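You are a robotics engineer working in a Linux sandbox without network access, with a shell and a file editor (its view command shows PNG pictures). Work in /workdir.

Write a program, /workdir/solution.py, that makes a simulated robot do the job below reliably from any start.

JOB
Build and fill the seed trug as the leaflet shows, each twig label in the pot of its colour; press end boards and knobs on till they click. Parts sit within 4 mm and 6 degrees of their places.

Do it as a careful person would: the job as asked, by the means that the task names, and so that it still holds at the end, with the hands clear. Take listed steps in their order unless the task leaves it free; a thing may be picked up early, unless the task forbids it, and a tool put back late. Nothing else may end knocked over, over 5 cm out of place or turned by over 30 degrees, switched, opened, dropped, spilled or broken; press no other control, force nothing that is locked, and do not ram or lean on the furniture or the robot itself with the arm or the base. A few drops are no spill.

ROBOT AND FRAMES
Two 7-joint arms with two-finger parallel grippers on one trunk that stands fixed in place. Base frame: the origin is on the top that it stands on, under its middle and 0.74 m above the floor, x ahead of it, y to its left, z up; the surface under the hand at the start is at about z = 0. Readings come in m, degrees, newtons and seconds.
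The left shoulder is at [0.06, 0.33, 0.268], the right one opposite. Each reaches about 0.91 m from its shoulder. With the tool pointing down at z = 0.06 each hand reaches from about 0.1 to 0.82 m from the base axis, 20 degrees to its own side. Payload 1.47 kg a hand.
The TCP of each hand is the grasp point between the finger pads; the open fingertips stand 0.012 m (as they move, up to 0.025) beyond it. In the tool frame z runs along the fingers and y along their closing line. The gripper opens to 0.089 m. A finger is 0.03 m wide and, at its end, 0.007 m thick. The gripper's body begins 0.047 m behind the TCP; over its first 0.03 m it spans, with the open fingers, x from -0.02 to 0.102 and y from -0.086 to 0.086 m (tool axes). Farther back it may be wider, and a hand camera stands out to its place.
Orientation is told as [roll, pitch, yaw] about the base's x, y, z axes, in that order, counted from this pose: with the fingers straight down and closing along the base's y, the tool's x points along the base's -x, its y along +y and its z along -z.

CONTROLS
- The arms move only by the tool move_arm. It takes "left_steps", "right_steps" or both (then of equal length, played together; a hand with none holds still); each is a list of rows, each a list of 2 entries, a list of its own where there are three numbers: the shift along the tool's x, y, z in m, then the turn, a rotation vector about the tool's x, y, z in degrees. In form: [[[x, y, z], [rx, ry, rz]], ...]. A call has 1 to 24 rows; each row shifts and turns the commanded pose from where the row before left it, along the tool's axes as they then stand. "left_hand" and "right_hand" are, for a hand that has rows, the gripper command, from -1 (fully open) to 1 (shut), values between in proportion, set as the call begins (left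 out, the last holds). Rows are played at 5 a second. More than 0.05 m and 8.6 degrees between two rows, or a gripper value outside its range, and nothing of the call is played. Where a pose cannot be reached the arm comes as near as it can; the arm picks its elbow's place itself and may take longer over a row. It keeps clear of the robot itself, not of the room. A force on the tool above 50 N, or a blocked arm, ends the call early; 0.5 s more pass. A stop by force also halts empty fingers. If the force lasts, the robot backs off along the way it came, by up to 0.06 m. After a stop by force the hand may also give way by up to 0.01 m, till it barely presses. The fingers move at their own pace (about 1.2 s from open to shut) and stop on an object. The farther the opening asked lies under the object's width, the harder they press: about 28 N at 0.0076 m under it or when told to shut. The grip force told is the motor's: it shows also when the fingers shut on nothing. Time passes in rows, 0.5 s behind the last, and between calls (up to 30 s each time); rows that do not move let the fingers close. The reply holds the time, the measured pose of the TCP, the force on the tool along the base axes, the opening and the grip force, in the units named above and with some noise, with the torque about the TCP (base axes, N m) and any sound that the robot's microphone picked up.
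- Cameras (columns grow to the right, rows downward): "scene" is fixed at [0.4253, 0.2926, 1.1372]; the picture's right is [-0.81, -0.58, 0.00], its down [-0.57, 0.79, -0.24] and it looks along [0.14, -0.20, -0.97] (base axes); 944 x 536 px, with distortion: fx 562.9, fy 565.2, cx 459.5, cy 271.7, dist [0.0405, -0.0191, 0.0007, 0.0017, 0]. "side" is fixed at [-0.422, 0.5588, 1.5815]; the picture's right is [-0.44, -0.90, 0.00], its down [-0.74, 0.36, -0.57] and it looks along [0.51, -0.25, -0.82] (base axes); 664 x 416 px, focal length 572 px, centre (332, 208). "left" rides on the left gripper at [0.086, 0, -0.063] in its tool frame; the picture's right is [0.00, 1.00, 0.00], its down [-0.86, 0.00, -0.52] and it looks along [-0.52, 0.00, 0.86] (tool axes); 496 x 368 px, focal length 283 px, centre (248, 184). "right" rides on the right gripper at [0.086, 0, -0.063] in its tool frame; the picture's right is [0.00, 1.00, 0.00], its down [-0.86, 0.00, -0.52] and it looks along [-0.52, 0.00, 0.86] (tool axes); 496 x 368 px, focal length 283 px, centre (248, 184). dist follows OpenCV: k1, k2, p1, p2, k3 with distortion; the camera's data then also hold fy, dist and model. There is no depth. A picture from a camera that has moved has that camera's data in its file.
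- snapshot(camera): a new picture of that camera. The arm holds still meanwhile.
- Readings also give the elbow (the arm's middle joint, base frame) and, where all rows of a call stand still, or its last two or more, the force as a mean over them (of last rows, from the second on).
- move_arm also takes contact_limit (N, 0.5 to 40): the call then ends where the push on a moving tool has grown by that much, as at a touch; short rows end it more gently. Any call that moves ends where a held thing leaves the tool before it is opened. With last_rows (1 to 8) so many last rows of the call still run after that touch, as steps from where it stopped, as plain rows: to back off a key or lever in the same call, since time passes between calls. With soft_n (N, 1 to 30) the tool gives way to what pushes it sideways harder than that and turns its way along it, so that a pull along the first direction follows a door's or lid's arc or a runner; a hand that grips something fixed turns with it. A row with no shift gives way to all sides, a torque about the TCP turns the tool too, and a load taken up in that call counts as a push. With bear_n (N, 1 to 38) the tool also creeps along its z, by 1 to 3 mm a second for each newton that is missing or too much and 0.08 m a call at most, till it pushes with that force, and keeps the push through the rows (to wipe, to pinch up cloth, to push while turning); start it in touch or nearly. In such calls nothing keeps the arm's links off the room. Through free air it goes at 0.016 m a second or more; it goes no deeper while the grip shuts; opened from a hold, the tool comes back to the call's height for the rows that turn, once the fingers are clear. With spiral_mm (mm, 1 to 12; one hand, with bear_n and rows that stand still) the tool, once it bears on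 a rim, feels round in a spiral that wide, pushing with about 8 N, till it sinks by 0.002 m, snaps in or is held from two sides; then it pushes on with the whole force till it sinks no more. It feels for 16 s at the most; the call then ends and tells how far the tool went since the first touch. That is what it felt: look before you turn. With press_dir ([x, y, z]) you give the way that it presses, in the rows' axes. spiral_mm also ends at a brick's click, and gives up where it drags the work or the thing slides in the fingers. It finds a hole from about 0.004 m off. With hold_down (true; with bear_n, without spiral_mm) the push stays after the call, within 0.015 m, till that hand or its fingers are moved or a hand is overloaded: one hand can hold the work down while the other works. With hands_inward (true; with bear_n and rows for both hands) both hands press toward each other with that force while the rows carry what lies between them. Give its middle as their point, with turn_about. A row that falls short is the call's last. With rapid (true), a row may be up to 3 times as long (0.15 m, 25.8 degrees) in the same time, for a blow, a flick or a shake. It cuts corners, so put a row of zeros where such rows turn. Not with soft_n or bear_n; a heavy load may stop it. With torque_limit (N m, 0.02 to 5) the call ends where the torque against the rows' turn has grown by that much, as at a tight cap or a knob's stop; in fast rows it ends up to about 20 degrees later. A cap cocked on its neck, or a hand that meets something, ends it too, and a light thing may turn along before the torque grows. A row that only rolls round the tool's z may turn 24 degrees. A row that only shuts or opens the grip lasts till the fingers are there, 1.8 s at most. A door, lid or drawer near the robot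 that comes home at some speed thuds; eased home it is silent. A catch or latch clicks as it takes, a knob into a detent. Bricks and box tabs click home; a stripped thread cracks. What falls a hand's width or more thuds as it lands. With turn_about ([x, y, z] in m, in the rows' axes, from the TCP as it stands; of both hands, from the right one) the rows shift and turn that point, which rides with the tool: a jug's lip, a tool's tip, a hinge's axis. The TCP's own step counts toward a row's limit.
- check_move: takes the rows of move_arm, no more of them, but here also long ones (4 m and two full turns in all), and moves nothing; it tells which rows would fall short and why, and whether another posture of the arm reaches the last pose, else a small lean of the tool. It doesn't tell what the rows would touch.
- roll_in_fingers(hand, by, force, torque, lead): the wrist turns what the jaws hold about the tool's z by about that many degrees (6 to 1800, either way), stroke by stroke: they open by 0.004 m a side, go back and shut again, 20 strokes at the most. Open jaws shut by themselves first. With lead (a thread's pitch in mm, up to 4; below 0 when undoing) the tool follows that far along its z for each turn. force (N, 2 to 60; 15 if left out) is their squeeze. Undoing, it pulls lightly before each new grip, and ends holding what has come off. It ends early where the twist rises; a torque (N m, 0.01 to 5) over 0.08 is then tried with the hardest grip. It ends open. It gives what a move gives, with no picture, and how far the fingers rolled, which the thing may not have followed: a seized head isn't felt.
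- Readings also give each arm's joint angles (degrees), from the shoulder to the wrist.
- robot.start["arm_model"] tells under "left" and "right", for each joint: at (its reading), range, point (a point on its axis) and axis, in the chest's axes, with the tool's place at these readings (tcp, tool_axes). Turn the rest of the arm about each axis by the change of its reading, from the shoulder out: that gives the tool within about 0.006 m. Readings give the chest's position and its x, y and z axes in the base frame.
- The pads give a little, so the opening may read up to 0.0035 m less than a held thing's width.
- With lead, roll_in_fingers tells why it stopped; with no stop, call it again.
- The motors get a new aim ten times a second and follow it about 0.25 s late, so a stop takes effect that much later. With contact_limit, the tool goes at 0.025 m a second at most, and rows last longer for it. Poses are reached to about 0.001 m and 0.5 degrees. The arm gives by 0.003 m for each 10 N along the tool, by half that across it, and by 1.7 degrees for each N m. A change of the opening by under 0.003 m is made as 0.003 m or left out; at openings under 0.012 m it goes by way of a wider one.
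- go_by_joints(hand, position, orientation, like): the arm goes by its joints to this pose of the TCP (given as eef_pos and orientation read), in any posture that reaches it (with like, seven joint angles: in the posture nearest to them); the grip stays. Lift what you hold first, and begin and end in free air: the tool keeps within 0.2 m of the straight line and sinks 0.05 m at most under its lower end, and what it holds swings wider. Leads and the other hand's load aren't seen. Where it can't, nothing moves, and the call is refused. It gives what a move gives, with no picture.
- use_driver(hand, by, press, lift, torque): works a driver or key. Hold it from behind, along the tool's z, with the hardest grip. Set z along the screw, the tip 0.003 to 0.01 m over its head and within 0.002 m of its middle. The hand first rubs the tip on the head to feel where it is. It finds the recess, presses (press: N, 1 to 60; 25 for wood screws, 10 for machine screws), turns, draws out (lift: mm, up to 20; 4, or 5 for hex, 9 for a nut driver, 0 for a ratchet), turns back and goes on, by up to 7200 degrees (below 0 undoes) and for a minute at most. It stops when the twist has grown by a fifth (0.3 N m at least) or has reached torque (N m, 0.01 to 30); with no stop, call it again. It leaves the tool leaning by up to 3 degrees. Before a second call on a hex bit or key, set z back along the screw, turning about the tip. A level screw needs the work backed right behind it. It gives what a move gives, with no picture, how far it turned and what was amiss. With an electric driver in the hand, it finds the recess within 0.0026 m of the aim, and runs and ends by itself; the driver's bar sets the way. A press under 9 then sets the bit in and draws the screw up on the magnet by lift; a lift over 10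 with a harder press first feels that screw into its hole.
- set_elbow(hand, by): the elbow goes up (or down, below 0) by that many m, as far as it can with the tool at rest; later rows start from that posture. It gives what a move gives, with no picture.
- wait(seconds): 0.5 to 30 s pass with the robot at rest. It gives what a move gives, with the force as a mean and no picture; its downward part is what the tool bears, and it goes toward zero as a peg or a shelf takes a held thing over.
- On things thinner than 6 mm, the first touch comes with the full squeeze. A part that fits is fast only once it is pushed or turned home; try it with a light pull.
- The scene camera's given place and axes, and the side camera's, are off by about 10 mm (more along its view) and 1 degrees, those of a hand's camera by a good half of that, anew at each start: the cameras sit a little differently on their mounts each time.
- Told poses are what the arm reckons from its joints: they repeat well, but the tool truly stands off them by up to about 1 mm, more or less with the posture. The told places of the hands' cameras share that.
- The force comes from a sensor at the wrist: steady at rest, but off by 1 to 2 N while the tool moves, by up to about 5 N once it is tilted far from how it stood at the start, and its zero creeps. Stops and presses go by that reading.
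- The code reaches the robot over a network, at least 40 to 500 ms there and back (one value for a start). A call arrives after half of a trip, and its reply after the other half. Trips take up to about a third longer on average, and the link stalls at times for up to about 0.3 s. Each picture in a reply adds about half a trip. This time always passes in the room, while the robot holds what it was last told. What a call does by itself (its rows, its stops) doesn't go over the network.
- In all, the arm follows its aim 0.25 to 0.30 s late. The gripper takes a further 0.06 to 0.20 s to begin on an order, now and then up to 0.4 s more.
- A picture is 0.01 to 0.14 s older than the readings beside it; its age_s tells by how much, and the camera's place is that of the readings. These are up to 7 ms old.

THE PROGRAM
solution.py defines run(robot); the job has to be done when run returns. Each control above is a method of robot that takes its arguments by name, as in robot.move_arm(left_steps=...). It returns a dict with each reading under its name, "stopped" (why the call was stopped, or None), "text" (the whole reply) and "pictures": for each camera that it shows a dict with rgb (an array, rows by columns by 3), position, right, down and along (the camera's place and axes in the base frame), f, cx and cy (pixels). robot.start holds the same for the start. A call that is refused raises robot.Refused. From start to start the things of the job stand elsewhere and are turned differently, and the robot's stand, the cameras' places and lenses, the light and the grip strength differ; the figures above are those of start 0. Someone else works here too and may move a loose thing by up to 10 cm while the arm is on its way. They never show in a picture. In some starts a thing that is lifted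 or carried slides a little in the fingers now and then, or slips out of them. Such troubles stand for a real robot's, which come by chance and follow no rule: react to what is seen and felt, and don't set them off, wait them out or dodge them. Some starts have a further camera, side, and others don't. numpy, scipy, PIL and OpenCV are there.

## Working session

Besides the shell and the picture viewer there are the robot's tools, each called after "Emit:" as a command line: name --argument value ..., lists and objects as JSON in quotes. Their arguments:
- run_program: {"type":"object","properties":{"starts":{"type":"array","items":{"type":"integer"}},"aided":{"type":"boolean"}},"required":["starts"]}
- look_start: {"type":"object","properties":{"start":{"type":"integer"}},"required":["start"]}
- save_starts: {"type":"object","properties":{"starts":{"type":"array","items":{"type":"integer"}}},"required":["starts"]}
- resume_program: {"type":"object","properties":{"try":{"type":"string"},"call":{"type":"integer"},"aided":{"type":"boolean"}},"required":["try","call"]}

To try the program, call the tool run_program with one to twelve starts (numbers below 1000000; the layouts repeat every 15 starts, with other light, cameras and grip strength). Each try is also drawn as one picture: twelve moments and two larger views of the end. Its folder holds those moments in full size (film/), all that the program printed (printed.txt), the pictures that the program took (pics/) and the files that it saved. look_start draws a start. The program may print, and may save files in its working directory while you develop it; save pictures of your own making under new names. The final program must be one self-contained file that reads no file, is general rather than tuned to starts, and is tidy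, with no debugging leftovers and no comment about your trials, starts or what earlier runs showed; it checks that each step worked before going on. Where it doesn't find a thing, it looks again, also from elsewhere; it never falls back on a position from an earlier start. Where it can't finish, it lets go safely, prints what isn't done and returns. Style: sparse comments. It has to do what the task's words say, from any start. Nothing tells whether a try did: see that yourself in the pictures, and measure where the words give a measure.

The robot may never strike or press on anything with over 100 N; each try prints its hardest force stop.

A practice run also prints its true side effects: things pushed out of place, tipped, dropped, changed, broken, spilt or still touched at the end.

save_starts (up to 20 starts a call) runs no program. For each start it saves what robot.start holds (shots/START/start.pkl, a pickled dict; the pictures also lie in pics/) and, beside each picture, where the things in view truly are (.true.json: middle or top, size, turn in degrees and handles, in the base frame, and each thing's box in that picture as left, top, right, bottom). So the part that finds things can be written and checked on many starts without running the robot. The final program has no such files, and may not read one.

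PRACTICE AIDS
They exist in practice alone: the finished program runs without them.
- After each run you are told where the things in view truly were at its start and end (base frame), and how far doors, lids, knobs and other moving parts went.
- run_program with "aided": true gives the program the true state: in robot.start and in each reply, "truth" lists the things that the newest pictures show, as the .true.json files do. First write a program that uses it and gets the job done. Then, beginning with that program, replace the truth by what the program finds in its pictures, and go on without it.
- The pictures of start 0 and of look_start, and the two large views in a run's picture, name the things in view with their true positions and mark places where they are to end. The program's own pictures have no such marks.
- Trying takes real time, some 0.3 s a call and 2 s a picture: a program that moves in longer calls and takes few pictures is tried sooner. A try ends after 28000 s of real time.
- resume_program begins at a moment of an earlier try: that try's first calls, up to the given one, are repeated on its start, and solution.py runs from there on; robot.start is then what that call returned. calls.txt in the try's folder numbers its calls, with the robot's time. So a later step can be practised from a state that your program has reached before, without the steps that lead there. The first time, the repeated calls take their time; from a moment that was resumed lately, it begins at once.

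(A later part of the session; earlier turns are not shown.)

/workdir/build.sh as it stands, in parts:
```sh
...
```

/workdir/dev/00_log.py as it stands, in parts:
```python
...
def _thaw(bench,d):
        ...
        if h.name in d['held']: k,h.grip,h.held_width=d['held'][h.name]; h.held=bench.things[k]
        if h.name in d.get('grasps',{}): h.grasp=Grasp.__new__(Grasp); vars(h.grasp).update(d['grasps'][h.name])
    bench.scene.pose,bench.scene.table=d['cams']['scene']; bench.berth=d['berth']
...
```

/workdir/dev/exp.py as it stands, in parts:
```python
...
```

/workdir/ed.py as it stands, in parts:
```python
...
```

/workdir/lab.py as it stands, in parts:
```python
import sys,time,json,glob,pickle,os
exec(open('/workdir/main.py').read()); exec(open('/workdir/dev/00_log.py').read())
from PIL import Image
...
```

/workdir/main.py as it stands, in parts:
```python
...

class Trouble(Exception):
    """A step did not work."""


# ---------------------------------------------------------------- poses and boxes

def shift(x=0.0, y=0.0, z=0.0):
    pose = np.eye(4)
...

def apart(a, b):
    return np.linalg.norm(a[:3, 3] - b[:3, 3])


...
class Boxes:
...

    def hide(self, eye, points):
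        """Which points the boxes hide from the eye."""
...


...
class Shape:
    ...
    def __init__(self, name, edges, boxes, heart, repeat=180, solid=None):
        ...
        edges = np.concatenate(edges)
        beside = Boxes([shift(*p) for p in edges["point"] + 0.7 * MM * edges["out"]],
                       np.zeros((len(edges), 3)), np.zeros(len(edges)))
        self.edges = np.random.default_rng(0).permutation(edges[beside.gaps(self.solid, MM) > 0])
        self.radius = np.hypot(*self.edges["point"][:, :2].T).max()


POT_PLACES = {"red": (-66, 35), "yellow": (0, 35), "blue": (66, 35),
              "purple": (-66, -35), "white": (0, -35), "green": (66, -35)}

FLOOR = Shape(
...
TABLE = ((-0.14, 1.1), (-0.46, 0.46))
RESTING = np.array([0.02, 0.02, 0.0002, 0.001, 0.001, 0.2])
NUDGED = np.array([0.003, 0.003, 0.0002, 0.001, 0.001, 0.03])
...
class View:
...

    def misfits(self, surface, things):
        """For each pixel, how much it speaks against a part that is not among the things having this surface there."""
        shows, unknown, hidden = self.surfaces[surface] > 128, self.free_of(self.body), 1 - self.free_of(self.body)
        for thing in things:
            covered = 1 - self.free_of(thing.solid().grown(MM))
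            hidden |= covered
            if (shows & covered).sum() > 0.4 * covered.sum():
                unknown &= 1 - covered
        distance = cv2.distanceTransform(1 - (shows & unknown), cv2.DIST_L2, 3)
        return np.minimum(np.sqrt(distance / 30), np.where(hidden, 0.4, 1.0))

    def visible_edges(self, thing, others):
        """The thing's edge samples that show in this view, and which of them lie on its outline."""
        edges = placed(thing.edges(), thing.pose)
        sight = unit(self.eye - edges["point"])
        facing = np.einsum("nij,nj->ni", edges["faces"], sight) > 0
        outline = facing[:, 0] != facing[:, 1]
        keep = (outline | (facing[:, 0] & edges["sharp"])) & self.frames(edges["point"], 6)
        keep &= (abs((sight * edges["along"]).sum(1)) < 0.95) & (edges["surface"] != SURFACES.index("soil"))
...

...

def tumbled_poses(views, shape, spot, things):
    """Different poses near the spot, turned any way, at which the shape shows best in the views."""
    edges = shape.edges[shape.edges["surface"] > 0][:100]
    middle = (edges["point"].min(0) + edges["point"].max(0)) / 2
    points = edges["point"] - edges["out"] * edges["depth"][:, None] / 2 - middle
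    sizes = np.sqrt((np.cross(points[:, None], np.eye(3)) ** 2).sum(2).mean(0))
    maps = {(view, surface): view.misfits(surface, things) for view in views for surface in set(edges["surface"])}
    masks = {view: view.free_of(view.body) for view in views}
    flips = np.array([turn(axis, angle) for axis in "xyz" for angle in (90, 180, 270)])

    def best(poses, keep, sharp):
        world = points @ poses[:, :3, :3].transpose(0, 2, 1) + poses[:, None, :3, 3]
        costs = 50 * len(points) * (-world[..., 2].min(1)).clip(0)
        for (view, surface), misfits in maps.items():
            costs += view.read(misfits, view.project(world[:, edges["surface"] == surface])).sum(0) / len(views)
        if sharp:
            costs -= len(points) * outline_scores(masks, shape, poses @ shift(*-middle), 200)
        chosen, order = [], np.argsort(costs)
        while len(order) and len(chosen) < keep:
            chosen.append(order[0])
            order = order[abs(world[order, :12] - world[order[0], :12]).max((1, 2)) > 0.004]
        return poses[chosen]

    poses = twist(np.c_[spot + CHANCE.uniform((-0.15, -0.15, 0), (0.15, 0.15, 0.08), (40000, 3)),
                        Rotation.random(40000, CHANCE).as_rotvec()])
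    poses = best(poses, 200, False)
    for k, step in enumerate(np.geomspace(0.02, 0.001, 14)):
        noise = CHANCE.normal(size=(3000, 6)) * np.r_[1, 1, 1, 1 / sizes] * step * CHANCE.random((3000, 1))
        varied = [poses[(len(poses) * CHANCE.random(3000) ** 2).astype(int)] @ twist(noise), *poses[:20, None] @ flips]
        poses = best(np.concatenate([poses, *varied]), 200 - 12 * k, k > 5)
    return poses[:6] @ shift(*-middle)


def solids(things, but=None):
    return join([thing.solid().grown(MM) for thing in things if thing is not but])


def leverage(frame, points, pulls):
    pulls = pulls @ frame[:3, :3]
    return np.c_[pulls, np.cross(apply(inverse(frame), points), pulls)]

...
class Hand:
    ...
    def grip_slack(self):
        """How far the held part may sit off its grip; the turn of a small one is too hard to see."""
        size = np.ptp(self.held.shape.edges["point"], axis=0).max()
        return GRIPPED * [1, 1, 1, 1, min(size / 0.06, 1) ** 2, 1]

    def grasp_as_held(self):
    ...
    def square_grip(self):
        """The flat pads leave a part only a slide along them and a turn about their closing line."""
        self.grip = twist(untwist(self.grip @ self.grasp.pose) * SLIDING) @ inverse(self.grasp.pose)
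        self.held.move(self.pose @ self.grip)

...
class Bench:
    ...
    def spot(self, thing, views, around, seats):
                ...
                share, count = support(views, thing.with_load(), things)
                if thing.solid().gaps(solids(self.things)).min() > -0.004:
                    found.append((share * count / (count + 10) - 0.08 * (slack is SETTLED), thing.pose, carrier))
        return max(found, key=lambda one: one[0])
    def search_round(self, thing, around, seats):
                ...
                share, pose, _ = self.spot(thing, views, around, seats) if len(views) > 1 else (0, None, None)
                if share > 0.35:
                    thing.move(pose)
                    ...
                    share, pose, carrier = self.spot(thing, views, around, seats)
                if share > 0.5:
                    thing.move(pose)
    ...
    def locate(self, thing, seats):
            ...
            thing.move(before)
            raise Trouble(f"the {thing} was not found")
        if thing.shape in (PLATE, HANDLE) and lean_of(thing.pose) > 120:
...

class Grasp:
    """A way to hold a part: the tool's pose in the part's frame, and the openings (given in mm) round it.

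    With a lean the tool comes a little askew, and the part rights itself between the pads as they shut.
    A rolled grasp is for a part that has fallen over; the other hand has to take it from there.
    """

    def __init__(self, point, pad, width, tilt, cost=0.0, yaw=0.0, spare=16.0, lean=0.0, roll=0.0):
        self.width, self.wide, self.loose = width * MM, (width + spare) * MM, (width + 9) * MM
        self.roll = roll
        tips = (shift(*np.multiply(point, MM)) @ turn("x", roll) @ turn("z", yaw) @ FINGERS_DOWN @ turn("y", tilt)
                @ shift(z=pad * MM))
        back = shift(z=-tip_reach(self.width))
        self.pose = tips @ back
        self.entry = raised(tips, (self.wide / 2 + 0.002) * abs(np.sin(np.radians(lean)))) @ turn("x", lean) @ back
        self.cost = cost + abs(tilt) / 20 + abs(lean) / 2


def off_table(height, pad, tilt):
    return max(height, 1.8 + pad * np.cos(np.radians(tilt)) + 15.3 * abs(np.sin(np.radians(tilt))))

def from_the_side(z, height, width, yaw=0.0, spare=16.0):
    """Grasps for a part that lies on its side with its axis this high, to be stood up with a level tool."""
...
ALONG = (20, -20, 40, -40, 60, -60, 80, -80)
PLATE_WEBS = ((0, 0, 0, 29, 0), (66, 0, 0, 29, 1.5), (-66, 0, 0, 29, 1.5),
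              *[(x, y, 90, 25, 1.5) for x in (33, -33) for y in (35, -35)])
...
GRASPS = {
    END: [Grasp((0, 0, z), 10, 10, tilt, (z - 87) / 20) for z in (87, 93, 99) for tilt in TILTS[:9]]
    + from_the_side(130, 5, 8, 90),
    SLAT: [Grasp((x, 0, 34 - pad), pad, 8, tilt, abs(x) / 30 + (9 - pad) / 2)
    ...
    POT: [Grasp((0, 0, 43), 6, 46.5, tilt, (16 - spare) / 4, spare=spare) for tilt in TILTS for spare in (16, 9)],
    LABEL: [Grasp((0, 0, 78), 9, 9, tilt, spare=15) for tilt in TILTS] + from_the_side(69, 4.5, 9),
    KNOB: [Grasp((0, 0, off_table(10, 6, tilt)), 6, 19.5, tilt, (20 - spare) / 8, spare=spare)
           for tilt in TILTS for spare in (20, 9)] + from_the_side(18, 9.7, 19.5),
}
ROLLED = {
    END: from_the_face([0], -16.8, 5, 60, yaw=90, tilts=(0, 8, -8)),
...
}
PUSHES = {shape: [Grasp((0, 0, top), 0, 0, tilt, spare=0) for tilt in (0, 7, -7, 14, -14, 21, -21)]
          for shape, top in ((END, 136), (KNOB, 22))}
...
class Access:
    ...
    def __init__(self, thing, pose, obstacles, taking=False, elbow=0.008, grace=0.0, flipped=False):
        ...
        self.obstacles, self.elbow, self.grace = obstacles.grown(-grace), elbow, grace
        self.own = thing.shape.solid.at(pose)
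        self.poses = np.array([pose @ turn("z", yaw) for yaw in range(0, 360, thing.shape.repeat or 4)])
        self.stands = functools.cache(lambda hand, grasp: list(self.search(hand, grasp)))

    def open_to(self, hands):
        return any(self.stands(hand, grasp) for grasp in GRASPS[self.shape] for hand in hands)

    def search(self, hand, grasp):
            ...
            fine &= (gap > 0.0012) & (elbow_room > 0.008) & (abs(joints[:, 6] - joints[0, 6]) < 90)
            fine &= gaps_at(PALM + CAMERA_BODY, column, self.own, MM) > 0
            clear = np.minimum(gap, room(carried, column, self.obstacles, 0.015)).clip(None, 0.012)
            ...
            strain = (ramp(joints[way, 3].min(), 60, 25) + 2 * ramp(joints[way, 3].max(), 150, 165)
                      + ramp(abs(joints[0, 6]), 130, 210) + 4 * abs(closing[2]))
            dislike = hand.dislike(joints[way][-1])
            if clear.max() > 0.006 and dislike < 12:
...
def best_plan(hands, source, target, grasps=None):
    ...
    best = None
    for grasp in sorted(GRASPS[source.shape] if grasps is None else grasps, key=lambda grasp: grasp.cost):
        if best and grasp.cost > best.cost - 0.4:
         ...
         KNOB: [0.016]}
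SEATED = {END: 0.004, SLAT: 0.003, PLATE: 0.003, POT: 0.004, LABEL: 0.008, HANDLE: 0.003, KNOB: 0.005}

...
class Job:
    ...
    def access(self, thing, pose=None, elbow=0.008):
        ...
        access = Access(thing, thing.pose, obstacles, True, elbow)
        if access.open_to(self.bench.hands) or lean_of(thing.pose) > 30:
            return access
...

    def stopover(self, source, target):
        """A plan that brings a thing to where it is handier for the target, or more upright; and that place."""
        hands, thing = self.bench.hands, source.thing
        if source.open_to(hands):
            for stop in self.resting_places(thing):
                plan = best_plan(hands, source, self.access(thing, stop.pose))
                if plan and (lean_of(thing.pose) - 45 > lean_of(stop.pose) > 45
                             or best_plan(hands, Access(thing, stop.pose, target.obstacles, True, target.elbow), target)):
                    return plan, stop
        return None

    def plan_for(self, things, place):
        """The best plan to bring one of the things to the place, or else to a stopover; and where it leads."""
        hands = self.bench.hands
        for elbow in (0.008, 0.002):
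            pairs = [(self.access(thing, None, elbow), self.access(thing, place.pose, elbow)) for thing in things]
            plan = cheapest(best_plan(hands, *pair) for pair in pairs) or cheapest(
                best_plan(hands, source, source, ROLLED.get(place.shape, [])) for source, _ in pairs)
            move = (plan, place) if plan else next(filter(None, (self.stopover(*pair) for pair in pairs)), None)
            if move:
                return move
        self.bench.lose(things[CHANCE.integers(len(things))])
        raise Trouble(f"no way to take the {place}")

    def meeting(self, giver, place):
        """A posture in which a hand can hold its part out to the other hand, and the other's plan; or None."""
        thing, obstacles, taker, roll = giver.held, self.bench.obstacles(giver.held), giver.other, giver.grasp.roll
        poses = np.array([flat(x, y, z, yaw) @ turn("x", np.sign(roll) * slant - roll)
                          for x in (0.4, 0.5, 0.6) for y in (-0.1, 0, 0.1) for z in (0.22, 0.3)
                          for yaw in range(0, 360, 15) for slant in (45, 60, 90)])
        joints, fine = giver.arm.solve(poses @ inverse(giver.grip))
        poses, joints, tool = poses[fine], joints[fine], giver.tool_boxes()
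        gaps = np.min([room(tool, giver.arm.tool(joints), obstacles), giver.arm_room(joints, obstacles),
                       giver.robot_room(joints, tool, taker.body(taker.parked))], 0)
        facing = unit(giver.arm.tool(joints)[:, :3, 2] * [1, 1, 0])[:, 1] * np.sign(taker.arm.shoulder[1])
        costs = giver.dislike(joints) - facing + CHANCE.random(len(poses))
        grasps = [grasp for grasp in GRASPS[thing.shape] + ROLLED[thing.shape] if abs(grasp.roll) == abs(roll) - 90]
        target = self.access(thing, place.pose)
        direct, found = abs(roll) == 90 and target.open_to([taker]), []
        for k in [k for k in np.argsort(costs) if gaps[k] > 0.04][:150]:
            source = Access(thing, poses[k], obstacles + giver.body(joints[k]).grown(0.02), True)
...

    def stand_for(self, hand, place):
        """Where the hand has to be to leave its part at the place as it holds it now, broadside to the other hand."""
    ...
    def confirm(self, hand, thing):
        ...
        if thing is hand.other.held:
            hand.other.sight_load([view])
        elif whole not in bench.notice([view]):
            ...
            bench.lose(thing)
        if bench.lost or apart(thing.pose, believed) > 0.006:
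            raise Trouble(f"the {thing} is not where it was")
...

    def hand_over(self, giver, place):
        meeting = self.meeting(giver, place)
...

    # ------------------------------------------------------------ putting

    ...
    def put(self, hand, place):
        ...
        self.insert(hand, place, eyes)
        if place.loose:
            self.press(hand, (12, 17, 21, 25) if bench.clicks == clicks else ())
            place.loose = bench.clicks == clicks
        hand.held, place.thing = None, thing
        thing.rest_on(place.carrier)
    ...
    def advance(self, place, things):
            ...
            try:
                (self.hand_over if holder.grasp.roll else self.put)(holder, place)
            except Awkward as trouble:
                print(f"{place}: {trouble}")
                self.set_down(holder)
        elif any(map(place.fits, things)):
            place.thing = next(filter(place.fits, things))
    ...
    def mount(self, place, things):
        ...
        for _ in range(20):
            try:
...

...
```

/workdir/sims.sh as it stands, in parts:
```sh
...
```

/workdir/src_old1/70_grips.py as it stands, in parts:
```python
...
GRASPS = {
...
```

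```bash
cd /workdir && cat > e.py <<'EOF'
from ed import *
sub('10','''class Trouble(Exception):
    """A step did not work."""
''','''class Trouble(Exception):
    """A step did not work."""


class Stuck(Trouble):
    """A step did not work, and is not likely to at another try."""
''')
span('70','class Grasp:','def off_table','''class Grasp:
    """A way to hold a part: the tool's pose in the part's frame, and the openings (given in mm) round it.

    With a lean the tool comes a little askew, and the part rights itself between the pads as they shut.
    A grasp that is not firm takes a board by its edges, where it may stay askew.
    """

    def __init__(self, point, pad, width, tilt, cost=0.0, yaw=0.0, spare=16.0, lean=0.0, roll=0.0, firm=True):
        self.width, self.wide, self.loose, self.firm = width * MM, (width + spare) * MM, (width + 9) * MM, firm
        tips = (shift(*np.multiply(point, MM)) @ turn("x", roll) @ turn("z", yaw) @ FINGERS_DOWN @ turn("y", tilt)
                @ shift(z=pad * MM))
        back = shift(z=-tip_reach(self.width))
        self.pose = tips @ back
        self.entry = raised(tips, (self.wide / 2 + 0.002) * abs(np.sin(np.radians(lean)))) @ turn("x", lean) @ back
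        self.cost = cost + min(abs(tilt), 90) / 20 + abs(lean) / 2


''')
span('70','def from_the_side','PLATE_WEBS = (','''def all_round(point, width, tilts, cost, pads=(6, 2.5, -1), **options):
    """Grasps at a point from either side, tilted within a range."""
    return [Grasp(point, pad, width, tilt, cost + (pads[0] - pad) / 2.5, **options)
            for pad in pads for tilt in range(-165, 181, 15) if tilts[0] <= abs(tilt) <= tilts[1]]


def across(z, width):
    """Grasps over the height of a long part that lies on its side."""
    return [grasp for x in (20, -20, 40, -40, 60, -60, 80, -80) for roll in (90, -90)
            for grasp in all_round((x, 0, z), width, (0, 30), 4 + abs(abs(x) - 40) / 40, roll=roll, firm=False)]


''')
sub('70','''for tilt in TILTS[:9]]
    + from_the_side(130, 5, 8, 90),''','''for tilt in TILTS[:9]],''')
sub('70'," + from_the_side(69, 4.5, 9),",",")
sub('70'," + from_the_side(18, 9.7, 19.5),",",")
span('70','ROLLED = {','PUSHES = {','''FALLEN_GRASPS = {
    END: [*all_round((0, 0, 129), 8, (0, 135), 4, yaw=90, firm=False),
          *all_round((0, 0, 124), 8, (0, 60), 4, yaw=90, firm=False),
          *all_round((0, 0, -17), 60, (90, 120), 3, yaw=90, firm=False),
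          *all_round((0, 0, -7), 60, (135, 180), 3, yaw=90, firm=False),
          *[grasp for x in (35, -35) for grasp in all_round((x, 0, 50), 10, (45, 105), 2, [6])]],
    SLAT: across(17, 34) + [grasp for x in (40, -40, 80, -80) for grasp in all_round((x, 0, 4), 8, (135, 180), 3, [6])],
    HANDLE: across(6, 12),
    POT: [grasp for spare in (16, 9) for grasp in all_round((0, 0, 40), 46.5, (75, 150), 5 - spare / 4, [6], spare=spare)],
    LABEL: [grasp for z in (69, 45, 20) for grasp in all_round((0, 0, z), 9, (60, 135), (69 - z) / 10, spare=15)],
    KNOB: [grasp for z in (18, 12) for grasp in all_round((0, 0, z), 19.5, (60, 120), (18 - z) / 5)],
    PLATE: [],
}
FALLEN_GRASPS = {shape: [grasp for grasp in grasps
                         if hand_boxes(grasp.width + 2 * MM).at(grasp.pose).gaps(shape.solid).min() > 0.8 * MM]
                 for shape, grasps in FALLEN_GRASPS.items()}
''')
sub('70','''        self.own = thing.shape.solid.at(pose)
''','''        self.own = thing.shape.solid.at(pose)
        self.grasps = GRASPS[self.shape] + FALLEN_GRASPS[self.shape] * has_fallen(pose)
''')
sub('70','''    def open_to(self, hands):
        return any(self.stands(hand, grasp) for grasp in GRASPS[self.shape] for hand in hands)
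''','''    def open_to(self, hands):
        return any(self.stands(hand, grasp) for grasp in self.grasps for hand in hands)
''')
sub('70',"gaps_at(PALM + CAMERA_BODY, column, self.own, MM) > 0","gaps_at(opened, column, self.own, MM) > 0")
sub('70',"+ 4 * abs(closing[2]))","+ 4 * abs(closing[2])\n                      + 3 * ramp(lean_of(column[0]), 135, 70))")
sub('70',"sorted(GRASPS[source.shape] if grasps is None else grasps,","sorted(source.grasps if grasps is None else grasps,")
sub('10','''def apart(a, b):''','''def has_fallen(pose):
    return bool(lean_of(pose) > 15)


def apart(a, b):''')

sub('50','''        """How far the held part may sit off its grip; the turn of a small one is too hard to see."""
        size = np.ptp(self.held.shape.edges["point"], axis=0).max()
        return GRIPPED * [1, 1, 1, 1, min(size / 0.06, 1) ** 2, 1]
''','''        """How far the held part may sit off its grip; the turn of a small one is too hard to see."""
        size = np.ptp(self.held.shape.edges["point"], axis=0).max()
        return GRIPPED * [1, 1, 1, 1, min(size / 0.06, 1) ** 2, 1] if self.grasp.firm else SETTLED
''')
sub('50','''        self.grip = twist(untwist(self.grip @ self.grasp.pose) * SLIDING) @ inverse(self.grasp.pose)
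''','''        if self.grasp.firm:
            self.grip = twist(untwist(self.grip @ self.grasp.pose) * SLIDING) @ inverse(self.grasp.pose)
''')

sub('60','''                if thing.solid().gaps(solids(self.things)).min() > -0.004:
''','''                others = [other for other in self.things if other.shape not in STOCK and other is not carrier]
                if thing.solid().gaps(solids(others)).min() > -0.004:
''')
sub('60',"if share > 0.35:","if share > 0.4:")
sub('60',"if share > 0.5:","if share > 0.56:")
sub('60','raise Trouble(f"the {thing} was not found")','raise Stuck(f"the {thing} was not found")')

sub('80',"if access.open_to(self.bench.hands) or lean_of(thing.pose) > 30:","if has_fallen(thing.pose) or access.open_to(self.bench.hands):")
span('80','    def stopover(','    def stand_for','''    def stopover(self, source, target):
        """A plan that brings a thing to where it is handier for the target, or more upright; and that place."""
        hands, thing = self.bench.hands, source.thing
        if source.open_to(hands):
            onward = [grasp for grasp in source.grasps if any(target.stands(hand, grasp) for hand in hands)]
            for stop in self.resting_places(thing):
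                plan = best_plan(hands, source, self.access(thing, stop.pose))
                if plan and (lean_of(thing.pose) - 45 > lean_of(stop.pose) > 45 or best_plan(
                        hands, Access(thing, stop.pose, target.obstacles, True, target.elbow), target, onward)):
                    return plan, stop
        return None

    def plan_for(self, things, place):
        """The best plan to bring one of the things to the place, or else to a stopover; and where it leads.

        A board that has fallen over is taken up anyhow, for the other hand to take it over.
        """
        hands = self.bench.hands
        for elbow in (0.008, 0.002):
            pairs = [(self.access(thing, None, elbow), self.access(thing, place.pose, elbow)) for thing in things]
            plan = cheapest(best_plan(hands, *pair) for pair in pairs) or cheapest(
                best_plan(hands, source, source) for source, _ in pairs
                if place.shape in BOARDS and has_fallen(source.thing.pose))
            move = (plan, place) if plan else next(filter(None, (self.stopover(*pair) for pair in pairs)), None)
            if move:
                return move
        self.bench.lose(things[CHANCE.integers(len(things))])
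        raise Stuck(f"no way to take the {place}")

    def meeting(self, giver, place):
        """A posture in which a hand can hold its part out to the other hand, and the other's plan; or None."""
        thing, obstacles, taker = giver.held, self.bench.obstacles(giver.held), giver.other
        leans = [turn("x", roll) for roll in (0, 25, -25, 45, -45)] + [turn("y", pitch) for pitch in (40, -40, 90, -90)]
        poses = np.array([flat(x, y, z, yaw) @ lean for x in (0.4, 0.5, 0.6) for y in (-0.1, 0, 0.1)
                          for z in (0.22, 0.3) for yaw in range(0, 360, 15) for lean in leans])
        tools, tool = poses @ inverse(giver.grip), giver.tool_boxes()
        joints, fine = giver.arm.solve(tools)
        poses, tools, joints = poses[fine], tools[fine], joints[fine]
        gaps = np.min([room(tool, tools, obstacles), giver.arm_room(joints, obstacles),
                       giver.robot_room(joints, tool, taker.body(taker.parked))], 0)
        facing = tools[:, 1, 2] * np.sign(taker.arm.shoulder[1])
        costs = giver.dislike(joints) - facing + CHANCE.random(len(poses))
        target, found = self.access(thing, place.pose), []
        firm = GRASPS[thing.shape] + [grasp for grasp in FALLEN_GRASPS[thing.shape] if grasp.firm]
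        onward = [grasp for grasp in firm if target.stands(taker, grasp)]
        for k in [k for k in np.argsort(costs) if gaps[k] > 0.04][:200]:
            source = Access(thing, poses[k], obstacles + giver.body(joints[k]).grown(0.015), True)
            plan = best_plan([taker], source, target if onward else source, onward or GRASPS[thing.shape])
            if plan:
                found.append((joints[k], plan))
            if len(found) == 12:
                break
        return min(found, key=lambda meeting: meeting[1].cost, default=None)

''')
sub('80',"hand.other.sight_load([view])","hand.other.sight_load([view, bench.picture(hand.other)])")
sub('80',"if bench.lost or apart(thing.pose, believed) > 0.006:","if bench.lost or apart(thing.pose, believed) > 0.006 or angle_between(thing.pose, believed) > 8:")
span('80','    def hand_over(','    # ------------------------------------------------------------ putting','''    def regrasp(self, hand, place):
        """Hands a part that is held awkwardly over to the other hand, or else puts it down to be taken anew."""
        meeting = hand.held.shape in BOARDS and hand.grasp not in GRASPS[hand.held.shape] and self.meeting(hand, place)
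        if meeting:
            hand.travel(meeting[0])
            self.pick(meeting[1])
        else:
            self.set_down(hand)

''')
sub('80','''                (self.hand_over if holder.grasp.roll else self.put)(holder, place)
''','''                self.put(holder, place)
''')
sub('80','''                self.set_down(holder)
        elif''','''                self.regrasp(holder, place)
        elif''')
sub('80',"        if place.loose:\n            self.press(hand, (12, 17, 21, 25) if bench.clicks == clicks else ())\n","        if place.loose:\n            if bench.clicks == clicks and hand.grasp in GRASPS[thing.shape]:\n                self.press(hand, (12, 17, 21, 25))\n")
span('80','        for _ in range(20):','        raise Trouble(f"gave up','''        for thing in things:
            if has_fallen(thing.pose) and thing in self.bench.things:
                self.bench.lose(thing)
        patience = 24
        while patience > 0:
            patience -= 1
            try:
                self.recover(place)
                self.advance(place, things)
            except Trouble as trouble:
                print(f"{place}: {trouble}")
                patience -= 6 * isinstance(trouble, Stuck)
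            if place.thing and not place.loose:
                return
''')
sub('80','''SEATED = {''','''BOARDS = (END, SLAT, HANDLE)
SEATED = {''')
sub('dev/00_log.py',"if h.name in d.get('grasps',{}): h.grasp=Grasp.__new__(Grasp); vars(h.grasp).update(d['grasps'][h.name])","if h.name in d.get('grasps',{}): g=d['grasps'][h.name]; h.grasp=next((x for x in GRASPS[h.held.shape]+FALLEN_GRASPS[h.held.shape] if np.allclose(x.entry,g['entry']) and x.wide==g['wide']),GRASPS[h.held.shape][0])")
sub('t_hx.py',"0 and lab._wrap(Job,'meeting'","lab._wrap(Job,'meeting'")
sub('t_hx.py',"        else:\n            rest=","""        elif what[0]=='e' and what!='eflat':
            L=b.all_of(LEAFLET)[0]; sg=np.sign((L.pose[:3,3]-c.pose[:3,3])@c.pose[:3,1]); R=c.pose@turn('z',0 if sg>0 else 180)
            t.move({'eleaf':R@shift(0,.024,.0285)@turn('x',-51),'ecross':R@shift(0,-.068,.0145)@turn('x',-80),'eback':R@shift(0,-.01,.0285)@turn('x',75)}[what])
            sys.stdout.write(f'{n} {what} gaps %.0f\\n'%(1e3*t.solid().gaps(solids(b.things,t)).min()))
        else:
            rest=""")
EOF
python3 e.py && ./build.sh dev/00_log.py dev/exp.py && python3 -c "
from lab import *
sys.stdout.write(str({s.name:len(g) for s,g in FALLEN_GRASPS.items()})+'\n')" && timeout 570 ./sims.sh t_hx.py 9:eleaf 0:eleaf 6:eleaf 3:ecross 10:ecross 4:sover 5:srack 3:slean 0:pside 8:pover 6:kside 5:lflat | sed -E 's/MEETING [LR] [^;]*; //' | cut -c1-260
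```

```text
{'end board': 95, 'slat': 266, 'handle': 240, 'pot': 24, 'label': 108, 'knob': 60, 'pot plate': 0}
0 eleaf gaps -3
0 eleaf: 26 calls 52s robot, 2s cpu | end board right t45 c11.7
0 pside: 43 calls 80s robot, 13s cpu | red pot left t120 c6.4 VIA (580.0 195.0 ; red pot left t50 c5.7
3 ecross gaps -6
3 ecross: 28 calls 57s robot, 2s cpu | end board right t60 c9.7
3 slean: 46 calls 84s robot, 8s cpu | slat right t20 c10.5; SAY SLAT: THE SLAT CANNOT BE PUT IN AS IT IS HELD
4 sover: 40 calls 74s robot, 94s cpu | slat left t165 c7.9; SAY SLAT: THE SLAT CANNOT BE PUT IN AS IT IS HELD; MEETING SAY MEET L (400.0 100.0 300.0 Y-165.0 L90.0) C3.2 D79 CPU86.9
5 lflat: 24 calls 43s robot, 3s cpu | red label right t75 c9.3
5 srack: 37 calls 62s robot, 15s cpu | slat right t90 c7.9; SAY SLAT: THE SLAT CANNOT BE PUT IN AS IT IS HELD; MEETING SAY MEET R (600.0 100.0 220.0 Y150.0 L0.0) C0.4 D85 CPU10.7
6 eleaf gaps -3
6 eleaf: 50 calls 91s robot, 14s cpu | end board right t90 c15.8; SAY END BOARD: THE END BOARD CANNOT BE PUT IN AS IT IS HELD; MEETING SAY MEET R (600.0 100.0 300.0 Y116.6 L90.0) C6.1 D90 CPU9.4
6 kside: 25 calls 40s robot, 9s cpu | 
8 pover: 0 calls 0s robot, 1s cpu | SAY RED POT: NO WAY TO TAKE THE RED POT x4; SAY END GAVE UP ON THE RED POT
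9 eleaf gaps -3
9 eleaf: 51 calls 93s robot, 15s cpu | end board right t90 c16.7; SAY END BOARD: THE END BOARD CANNOT BE PUT IN AS IT IS HELD; MEETING SAY MEET R (600.0 100.0 220.0 Y101.6 L90.0) C6.4 D86 CPU9.2
10 ecross gaps -6
10 ecross: 28 calls 58s robot, 2s cpu | end board right t75 c11.0
```

```bash
cd /workdir && python3 - <<'EOF'
from ed import *
sub('70','''    POT: [grasp for spare in (16, 9) for grasp in all_round((0, 0, 40), 46.5, (75, 150), 5 - spare / 4, [6], spare=spare)],
''','''    POT: [grasp for z, tilts in ((40, (75, 120)), (31, (120, 165))) for spare in (16, 9)
          for grasp in all_round((0, 0, z), 46.5, tilts, 5 - spare / 4, [6], spare=spare)],
''')
EOF
./build.sh dev/00_log.py dev/exp.py; grep -E "PIC" runs/031_start10/log.txt | awk '$1>80 && $1<125 {printf $1" "}'; echo; export OMP_NUM_THREADS=1; (N=1 python3 t_u.py 031_start3 END 490 -82 41 43 | tail -3; N=1 python3 t_u.py 031_start10 SLAT 185 -120 $(grep -E "PIC" runs/031_start10/log.txt | awk '$1>90 {print $1}' | head -2)| tail -3 ) > /tmp/a.txt 2>&1 & (N=1 COL=red python3 t_u.py 031_start11 LABEL 691 -30 399 406 | tail -4 | cut -c1-200;  N=1 python3 t_u.py 031_start6 END 480 -82 53 59 | tail -3) > /tmp/b.txt 2>&1; wait; cat /tmp/a.txt /tmp/b.txt
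```

```text
81 85 95 102 104 106 108 110 112 114 116 118 120 122 124 
6.6s 0.032 (490.8 -81.7 18.0 y171.4 l0.0) end rack
[]
centre [ 0.4908 -0.0817  0.0787]
7.5s 0.6944444444444444 (154.8 -164.8 0.1 y2.4 l0.0) None
[('side slat', [0.186, -0.162, 0.037], -178.0, 0), ('side slat', [0.187, -0.17, 0.029], -178.0, 0)]
centre [ 0.1548 -0.1648  0.0171]
5.4s ['(871.2 -2.2 67.0 y26.8 l123.9)', '(882.6 -0.9 60.3 y25.7 l124.3)', '(874.6 -1.9 67.0 y24.5 l130.2)', '(865.4 -2.3 70.5 y22.9 l130.0)']
5.7s 0.4777777777777778 (708.8 66.5 4.5 y162.7 l90.0) None
[('red twig label', [0.695, -0.025, 0.048], -4.0, 12), ('yellow twig label', [0.809, -0.007, 0.049], 12.0, 0), ('blue twig label', [0.613, -0.046, 0.049], 11.0, 0), ('purple twig label', [0.77, -0.015
centre [0.6668 0.0797 0.0045]
7.0s 0.859504132231405 (511.9 -113.3 17.9 y2.7 l0.1) end rack
[]
centre [ 0.512  -0.1133  0.0787]
```

```bash
cd /workdir && cat > t_u2.py <<'EOF'
from lab import *
ims=[]
for run,shape,col,cs,xy in (('031_start3',END,'',(41,43),(490,-82)),('031_start10',SLAT,'',(95,102),(185,-120)),('031_start11',LABEL,'red',(399,406),(691,-30))):
    r=Run(run); views=[r.view(c) for c in cs]; b=r.bench; t=Thing(shape,np.eye(4)); t.colour=col
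    P=tumbled_poses(views,t.whole(),np.r_[xy,0]/1e3,b.things); t.move(P[0]); sys.stdout.write(run+str([pz(p) for p in P[:3]])+'\n')
    for v in views:
        m=v.misfits(SURFACES.index({END:'sage',SLAT:'pale',LABEL:'wood'}[shape]),b.things)
        ims+=[draw(v,[t],.8),cv2.resize(np.repeat((255*m).astype(np.uint8)[...,None],3,2),None,fx=.8,fy=.8)]
sheet(ims,'v/a.png',cols=4)
EOF
python3 t_u2.py
```

```text
031_start3['(459.7 -103.0 66.7 y-57.0 l108.2)', '(459.2 -104.0 61.1 y122.3 l107.4)', '(459.3 -104.4 61.1 y-57.2 l107.7)']
031_start10['(34.8 -149.5 109.2 y2.2 l156.3)', '(28.8 -150.3 106.8 y2.4 l155.9)', '(29.3 -150.0 108.9 y2.5 l155.0)']
031_start11['(793.7 -8.9 98.5 y17.5 l168.4)', '(793.0 -10.2 98.5 y-77.3 l168.6)', '(794.4 -8.9 97.8 y-136.8 l169.1)']
```

View /workdir/v/a.png

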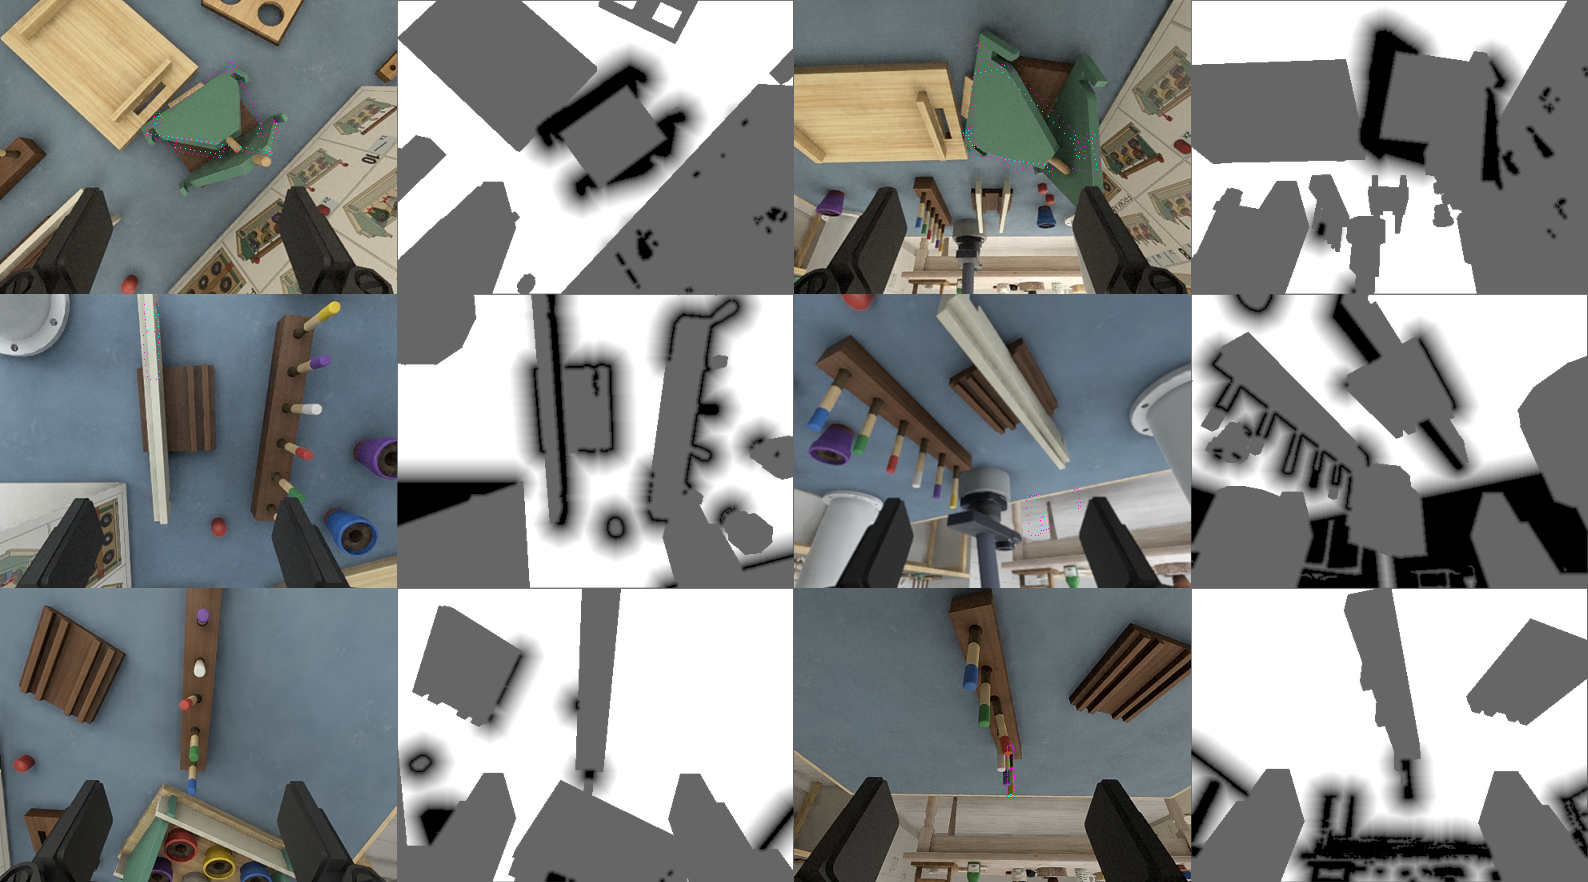

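```bash
cd /workdir && cat > e.py <<'EOF'
from ed import *
sub('10','''    def hide(self, eye, points):''','''    def contain(self, points):
        local = (points[None] - self.poses[:, None, :3, 3]) @ self.poses[:, :3, :3]
        return (abs(local) <= (self.halves + self.radii[:, None])[:, None]).all(2).any(0)

    def hide(self, eye, points):''')
sub('30','''        beside = Boxes([shift(*p) for p in edges["point"] + 0.7 * MM * edges["out"]],
                       np.zeros((len(edges), 3)), np.zeros(len(edges)))
        self.edges = np.random.default_rng(0).permutation(edges[beside.gaps(self.solid, MM) > 0])
''','''        buried = self.solid.contain(edges["point"] + 0.7 * MM * edges["out"])
        self.edges = np.random.default_rng(0).permutation(edges[~buried])
''')
sub('30','''

POT_PLACES =''','''
    def skin(self):
        """Points just inside its edges, and their surfaces."""
        edges = self.edges[self.edges["surface"] > 0][:100]
        return edges["point"] - edges["out"] * edges["depth"][:, None] / 2, edges["surface"]


POT_PLACES =''')
span('40','    def misfits(','    def visible_edges','''    def misfits(self, surface, things):
        """For each pixel, how much it speaks against a part that is not among the things having this surface there."""
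        like = [SURFACES.index(name) for name in LOOKALIKES.get(SURFACES[surface], ())] + [surface]
        alike = [thing for thing in things if np.isin(thing.edges()["surface"], like).any()]
        on_table = 1 - self.free_of(TABLE_TOP)
        unknown, bare = (self.free_of(self.body + join(thing.boxes().grown(2 * MM) for thing in some)) & on_table
                         for some in (alike, things))
        shows = cv2.morphologyEx((self.surfaces[surface] > 128) & unknown, cv2.MORPH_OPEN, np.ones((3, 3)))
        return np.minimum(np.sqrt(cv2.distanceTransform(1 - shows, cv2.DIST_L2, 3) / 30), np.where(bare, 1.0, 0.4))

''')
sub('40','''RESTING = ''','''TABLE_TOP = block(0, 20, -380, 380, -1, 0).at([shift(x) for x in np.arange(-0.04, 0.96, 0.02)])
LOOKALIKES = {"wood": ("dark",), "any": SURFACES, "red": ("ruddy",), "ruddy": ("red",), "green": ("sage",),
              "sage": ("green",), "white": ("pale",), "pale": ("white",), "soil": ("dark",)}
RESTING = ''')
span('40','def tumbled_poses(','def solids(','''def tumbled_poses(views, shape, spot, things):
    """Different poses near the spot, turned any way, at which the shape shows best in the views."""
    points, surfaces = shape.skin()
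    middle = (points.min(0) + points.max(0)) / 2
    points = points - middle
    sizes = np.sqrt((np.cross(points[:, None], np.eye(3)) ** 2).sum(2).mean(0))
    maps = {surface: [view.misfits(surface, things) for view in views] for surface in set(surfaces)}
    masks = {view: view.free_of(view.body) for view in views}
    flips = np.array([turn(axis, angle) for axis in "xyz" for angle in (90, 180, 270)])

    def misfit(surface, where):
        return np.mean([view.read(misfits, view.project(where)).T for view, misfits in zip(views, maps[surface])], 0)

    def best(poses, keep, spacing, sharp):
        world = points @ poses[:, :3, :3].transpose(0, 2, 1) + poses[:, None, :3, 3]
        lowest = world[..., 2].min(1)
        costs = sum(misfit(surface, world[:, surfaces == surface]).sum(1) for surface in maps) / len(points)
        costs += np.maximum(lowest, -50 * lowest) + 0.3 * np.linalg.norm(poses[:, :2, 3] - spot[:2], axis=1)
        if sharp:
            costs -= 0.6 * outline_scores(masks, shape, poses @ shift(*-middle), 200)
        chosen, order = [], np.argsort(costs)
        while len(order) and len(chosen) < keep:
            chosen.append(order[0])
            order = order[abs(world[order, :12] - world[order[0], :12]).max((1, 2)) > spacing]
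        return poses[chosen]

    def favourites(ranked, count):
        return ranked[(len(ranked) * CHANCE.random(count) ** 2).astype(int)]

    cloud = spot + CHANCE.uniform((-0.17, -0.17, 0), (0.17, 0.17, 0.12), (200000, 3))
    anchors = np.concatenate([CHANCE.choice(np.flatnonzero(surfaces == surface), 30000 // len(maps)) for surface in maps])
    poses = twist(np.c_[0 * points[anchors], Rotation.random(len(anchors), CHANCE).as_rotvec()])
    for surface in maps:
        own = surfaces[anchors] == surface
        poses[own, :3, 3] = favourites(cloud[np.argsort(misfit(surface, cloud))[:int(2e5 * sizes.max() ** 2)]], own.sum())
    poses[:, :3, 3] -= np.einsum("nij,nj->ni", poses[:, :3, :3], points[anchors])
    poses = best(poses, 200, 0.01, False)
    for k, step in enumerate(np.geomspace(0.02, 0.001, 14)):
        noise = CHANCE.normal(size=(3000, 6)) * np.r_[1, 1, 1, 1 / sizes] * step * CHANCE.random((3000, 1))
        varied = [favourites(poses, 3000) @ twist(noise), *poses[:20, None] @ flips]
        poses = best(np.concatenate([poses, *varied]), 200 - 12 * k, 0.006, k > 3)
    return best(poses, 8, 0.009, True) @ shift(*-middle)


''')
sub('60','''                others = [other for other in self.things if other.shape not in STOCK and other is not carrier]
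                if thing.solid().gaps(solids(others)).min() > -0.004:
                    found.append((share * count / (count + 10) - 0.08 * (slack is SETTLED), thing.pose, carrier))
''','''                others = [other for other in self.things if other.shape is not HOLDER and other is not carrier]
                share -= solids(others).contain(apply(thing.pose, shape.skin()[0])).mean() + 0.08 * (slack is SETTLED)
                found.append((share * count / (count + 10), thing.pose, carrier))
''')
EOF
python3 e.py; python3 -c "
exec(open('src_old2/10_geometry.py').read()+open('src_old2/20_arm.py').read()+open('src_old2/30_shapes.py').read()); print([len(s.edges) for s in (FLOOR,END,SLAT,PLATE,HANDLE,POT,LABEL,KNOB,SLAT_RACK,LEAFLET)])"; ./build.sh dev/00_log.py dev/exp.py; python3 -c "
exec(open('main.py').read()); print([len(s.edges) for s in (FLOOR,END,SLAT,PLATE,HANDLE,POT,LABEL,KNOB,SLAT_RACK,LEAFLET)])"
cat > t_u3.py <<'EOF'
from lab import *
CASES=[('031_start3',END,'',(41,43),(490,-82)),('031_start10',SLAT,'',(95,102),(185,-120)),('031_start10',SLAT,'',(95,102,104),(185,-120)),('031_start11',LABEL,'red',(399,406),(691,-30)),('031_start11',LABEL,'red',(399,406,412),(691,-30)),
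 ('030_start50',SLAT,'',(145,149),(713,62)),('031_start6',END,'',(53,59),(512,-113)),('031_start4',SLAT,'',(120,127),(209,-125)),('031_start13',SLAT,'',(139,141),(309,-95)),('031_start0',POT,'yellow',(235,242),(100,133)),('031_start9',END,'',(130,136),(477,-160))]
for k in sys.argv[1:]:
    run,shape,col,cs,xy=CASES[int(k)]
    r=Run(run); views=[r.view(c) for c in cs]; b=r.bench; t=Thing(shape,np.eye(4)); t.colour=col; t0=time.time()
    s,p,c=b.spot(t,views,np.r_[xy,0]/1e3,[]); T=pickle.load(open(r.dir+'/truth.pkl','rb')); mid=apply(p,(shape.edges['point'].min(0)+shape.edges['point'].max(0))/2)
    tr=sorted([x for c in cs for x in T[c] if shape.name[-3:] in x[0] and col in x[0] and 'rack' not in x[0]],key=lambda x:np.linalg.norm(x[1]-mid))[:1]
    sys.stdout.write(f'{k} {run} {time.time()-t0:.0f}s {s:.2f} {pz(p)} {c} mid {(mid*1e3).round()} true {[x[1:] for x in tr]}\n')
EOF
./sims.sh t_u3.py 0 1 2 3 4 5 6 7 8 9 10
```

```text
[436, 366, 220, 436, 212, 432, 456, 240, 300, 420]
[436, 366, 220, 436, 212, 432, 456, 240, 300, 420]
0 031_start3 5s 0.84 (500.4 -40.3 10.6 y169.1 l50.5) None mid [492. -86.  49.] true []
1 031_start10 6s 0.39 (152.4 -164.9 0.1 y2.4 l0.0) None mid [ 152. -165.   17.] true [([0.187, -0.17, 0.029], -178.0, 0)]
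2 031_start10 7s 0.57 (185.6 -161.7 53.3 y2.3 l179.9) None mid [ 186. -162.   36.] true [([0.186, -0.162, 0.037], -178.0, 0)]
3 031_start11 5s 0.44 (673.0 -19.2 8.7 y159.0 l17.8) None mid [686. -19.  51.] true [([0.695, -0.025, 0.048], -4.0, 12)]
4 031_start11 5s 0.58 (688.8 -41.3 7.1 y162.0 l17.5) None mid [694. -29.  49.] true [([0.695, -0.025, 0.048], -4.0, 12)]
5 030_start50 6s 0.85 (714.2 66.1 27.3 y-8.4 l109.6) None mid [717.  82.  22.] true [([0.716, 0.082, 0.022], -8.0, 109)]
6 031_start6 5s 0.86 (511.9 -113.3 17.9 y2.7 l0.1) end rack mid [ 512. -113.   79.] true []
7 031_start4 6s 0.76 (207.4 -118.4 24.4 y9.6 l91.8) None mid [ 205. -102.   24.] true [([0.205, -0.101, 0.024], -170.0, 90)]
8 031_start13 7s 0.86 (300.0 -116.7 16.1 y-169.5 l111.6) None mid [ 303. -132.   10.] true [([0.304, -0.133, 0.01], -169.0, 112)]
9 031_start0 5s 0.81 (147.0 148.1 14.6 y-32.7 l76.0) None mid [166. 136.  20.] true [([0.166, 0.135, 0.02], 115.0, 76)]
10 031_start9 5s 0.78 (477.9 -163.6 28.0 y-0.0 l51.6) None mid [ 478. -211.   66.] true []
```

```bash
cd /workdir && ls && wc -l src/*.py && cat sims.sh && cat build.sh && cat dev/cfg.py && nproc
```

```text
L.sh
__pycache__
brief.sh
build.sh
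cache
dev
e.py
e2.py
ed.py
fitlib.py
lab.py
layouts.py
m_col.py
m_end.py
m_end2.py
m_fix.py
m_floor.py
m_link.py
m_link2.py
m_link3.py
m_link4.py
m_rest.py
main.py
mkresume.py
pics
runs
shots
sims.sh
solution.py
src
src_old1
src_old2
start0
t_b.py
t_b2.py
t_c.py
t_cal.py
t_dbg.py
t_e.py
t_find.py
t_h.py
t_hx.py
t_k.py
t_k2.py
t_k3.py
t_k4.py
t_l.py
t_l2.py
t_l3.py
t_map.py
t_n.py
t_o.py
t_o2.py
t_plan.py
t_r.py
t_rt.py
t_s.py
t_shape.py
t_sim.py
t_slide.py
t_surf.py
t_u.py
t_u2.py
t_u3.py
t_v.py
t_w.py
t_x.py
t_x2.py
t_x3.py
t_y.py
t_z.py
tools.py
tr.py
v
worlds
x_base.py
   196 src/10_geometry.py
   128 src/20_arm.py
   244 src/30_shapes.py
   381 src/40_sight.py
   389 src/50_hand.py
   378 src/60_bench.py
   160 src/70_grips.py
   494 src/80_job.py
  2370 total
#!/bin/bash
cd /workdir; export OMP_NUM_THREADS=1; printf '%s\n' ${@:2} | xargs -P2 -n1 python3 $1 2>&1 | sort -n
#!/bin/bash
cd /workdir; cat src/*.py > main.py; cat main.py $@ > solution.py; python3 -m py_compile solution.py
_L={(LABEL,1):0,(LABEL,3):25,(LABEL,5):10,(KNOB,1):40,(KNOB,2):0,(POT,2):20,(HANDLE,1):45}
DROPS={0:_L,11:_L,6:{(END,1):0,(END,2):12,'stop':2},9:{(END,1):10,(END,2):25,'stop':2},3:{(END,1):20,(END,2):5,'stop':2},
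 4:{(SLAT,1):0,(SLAT,2):20,'stop':4},10:{(SLAT,1):30,(SLAT,2):10,'stop':4},13:{(SLAT,1):45,(SLAT,2):15,'stop':4}}
2
```

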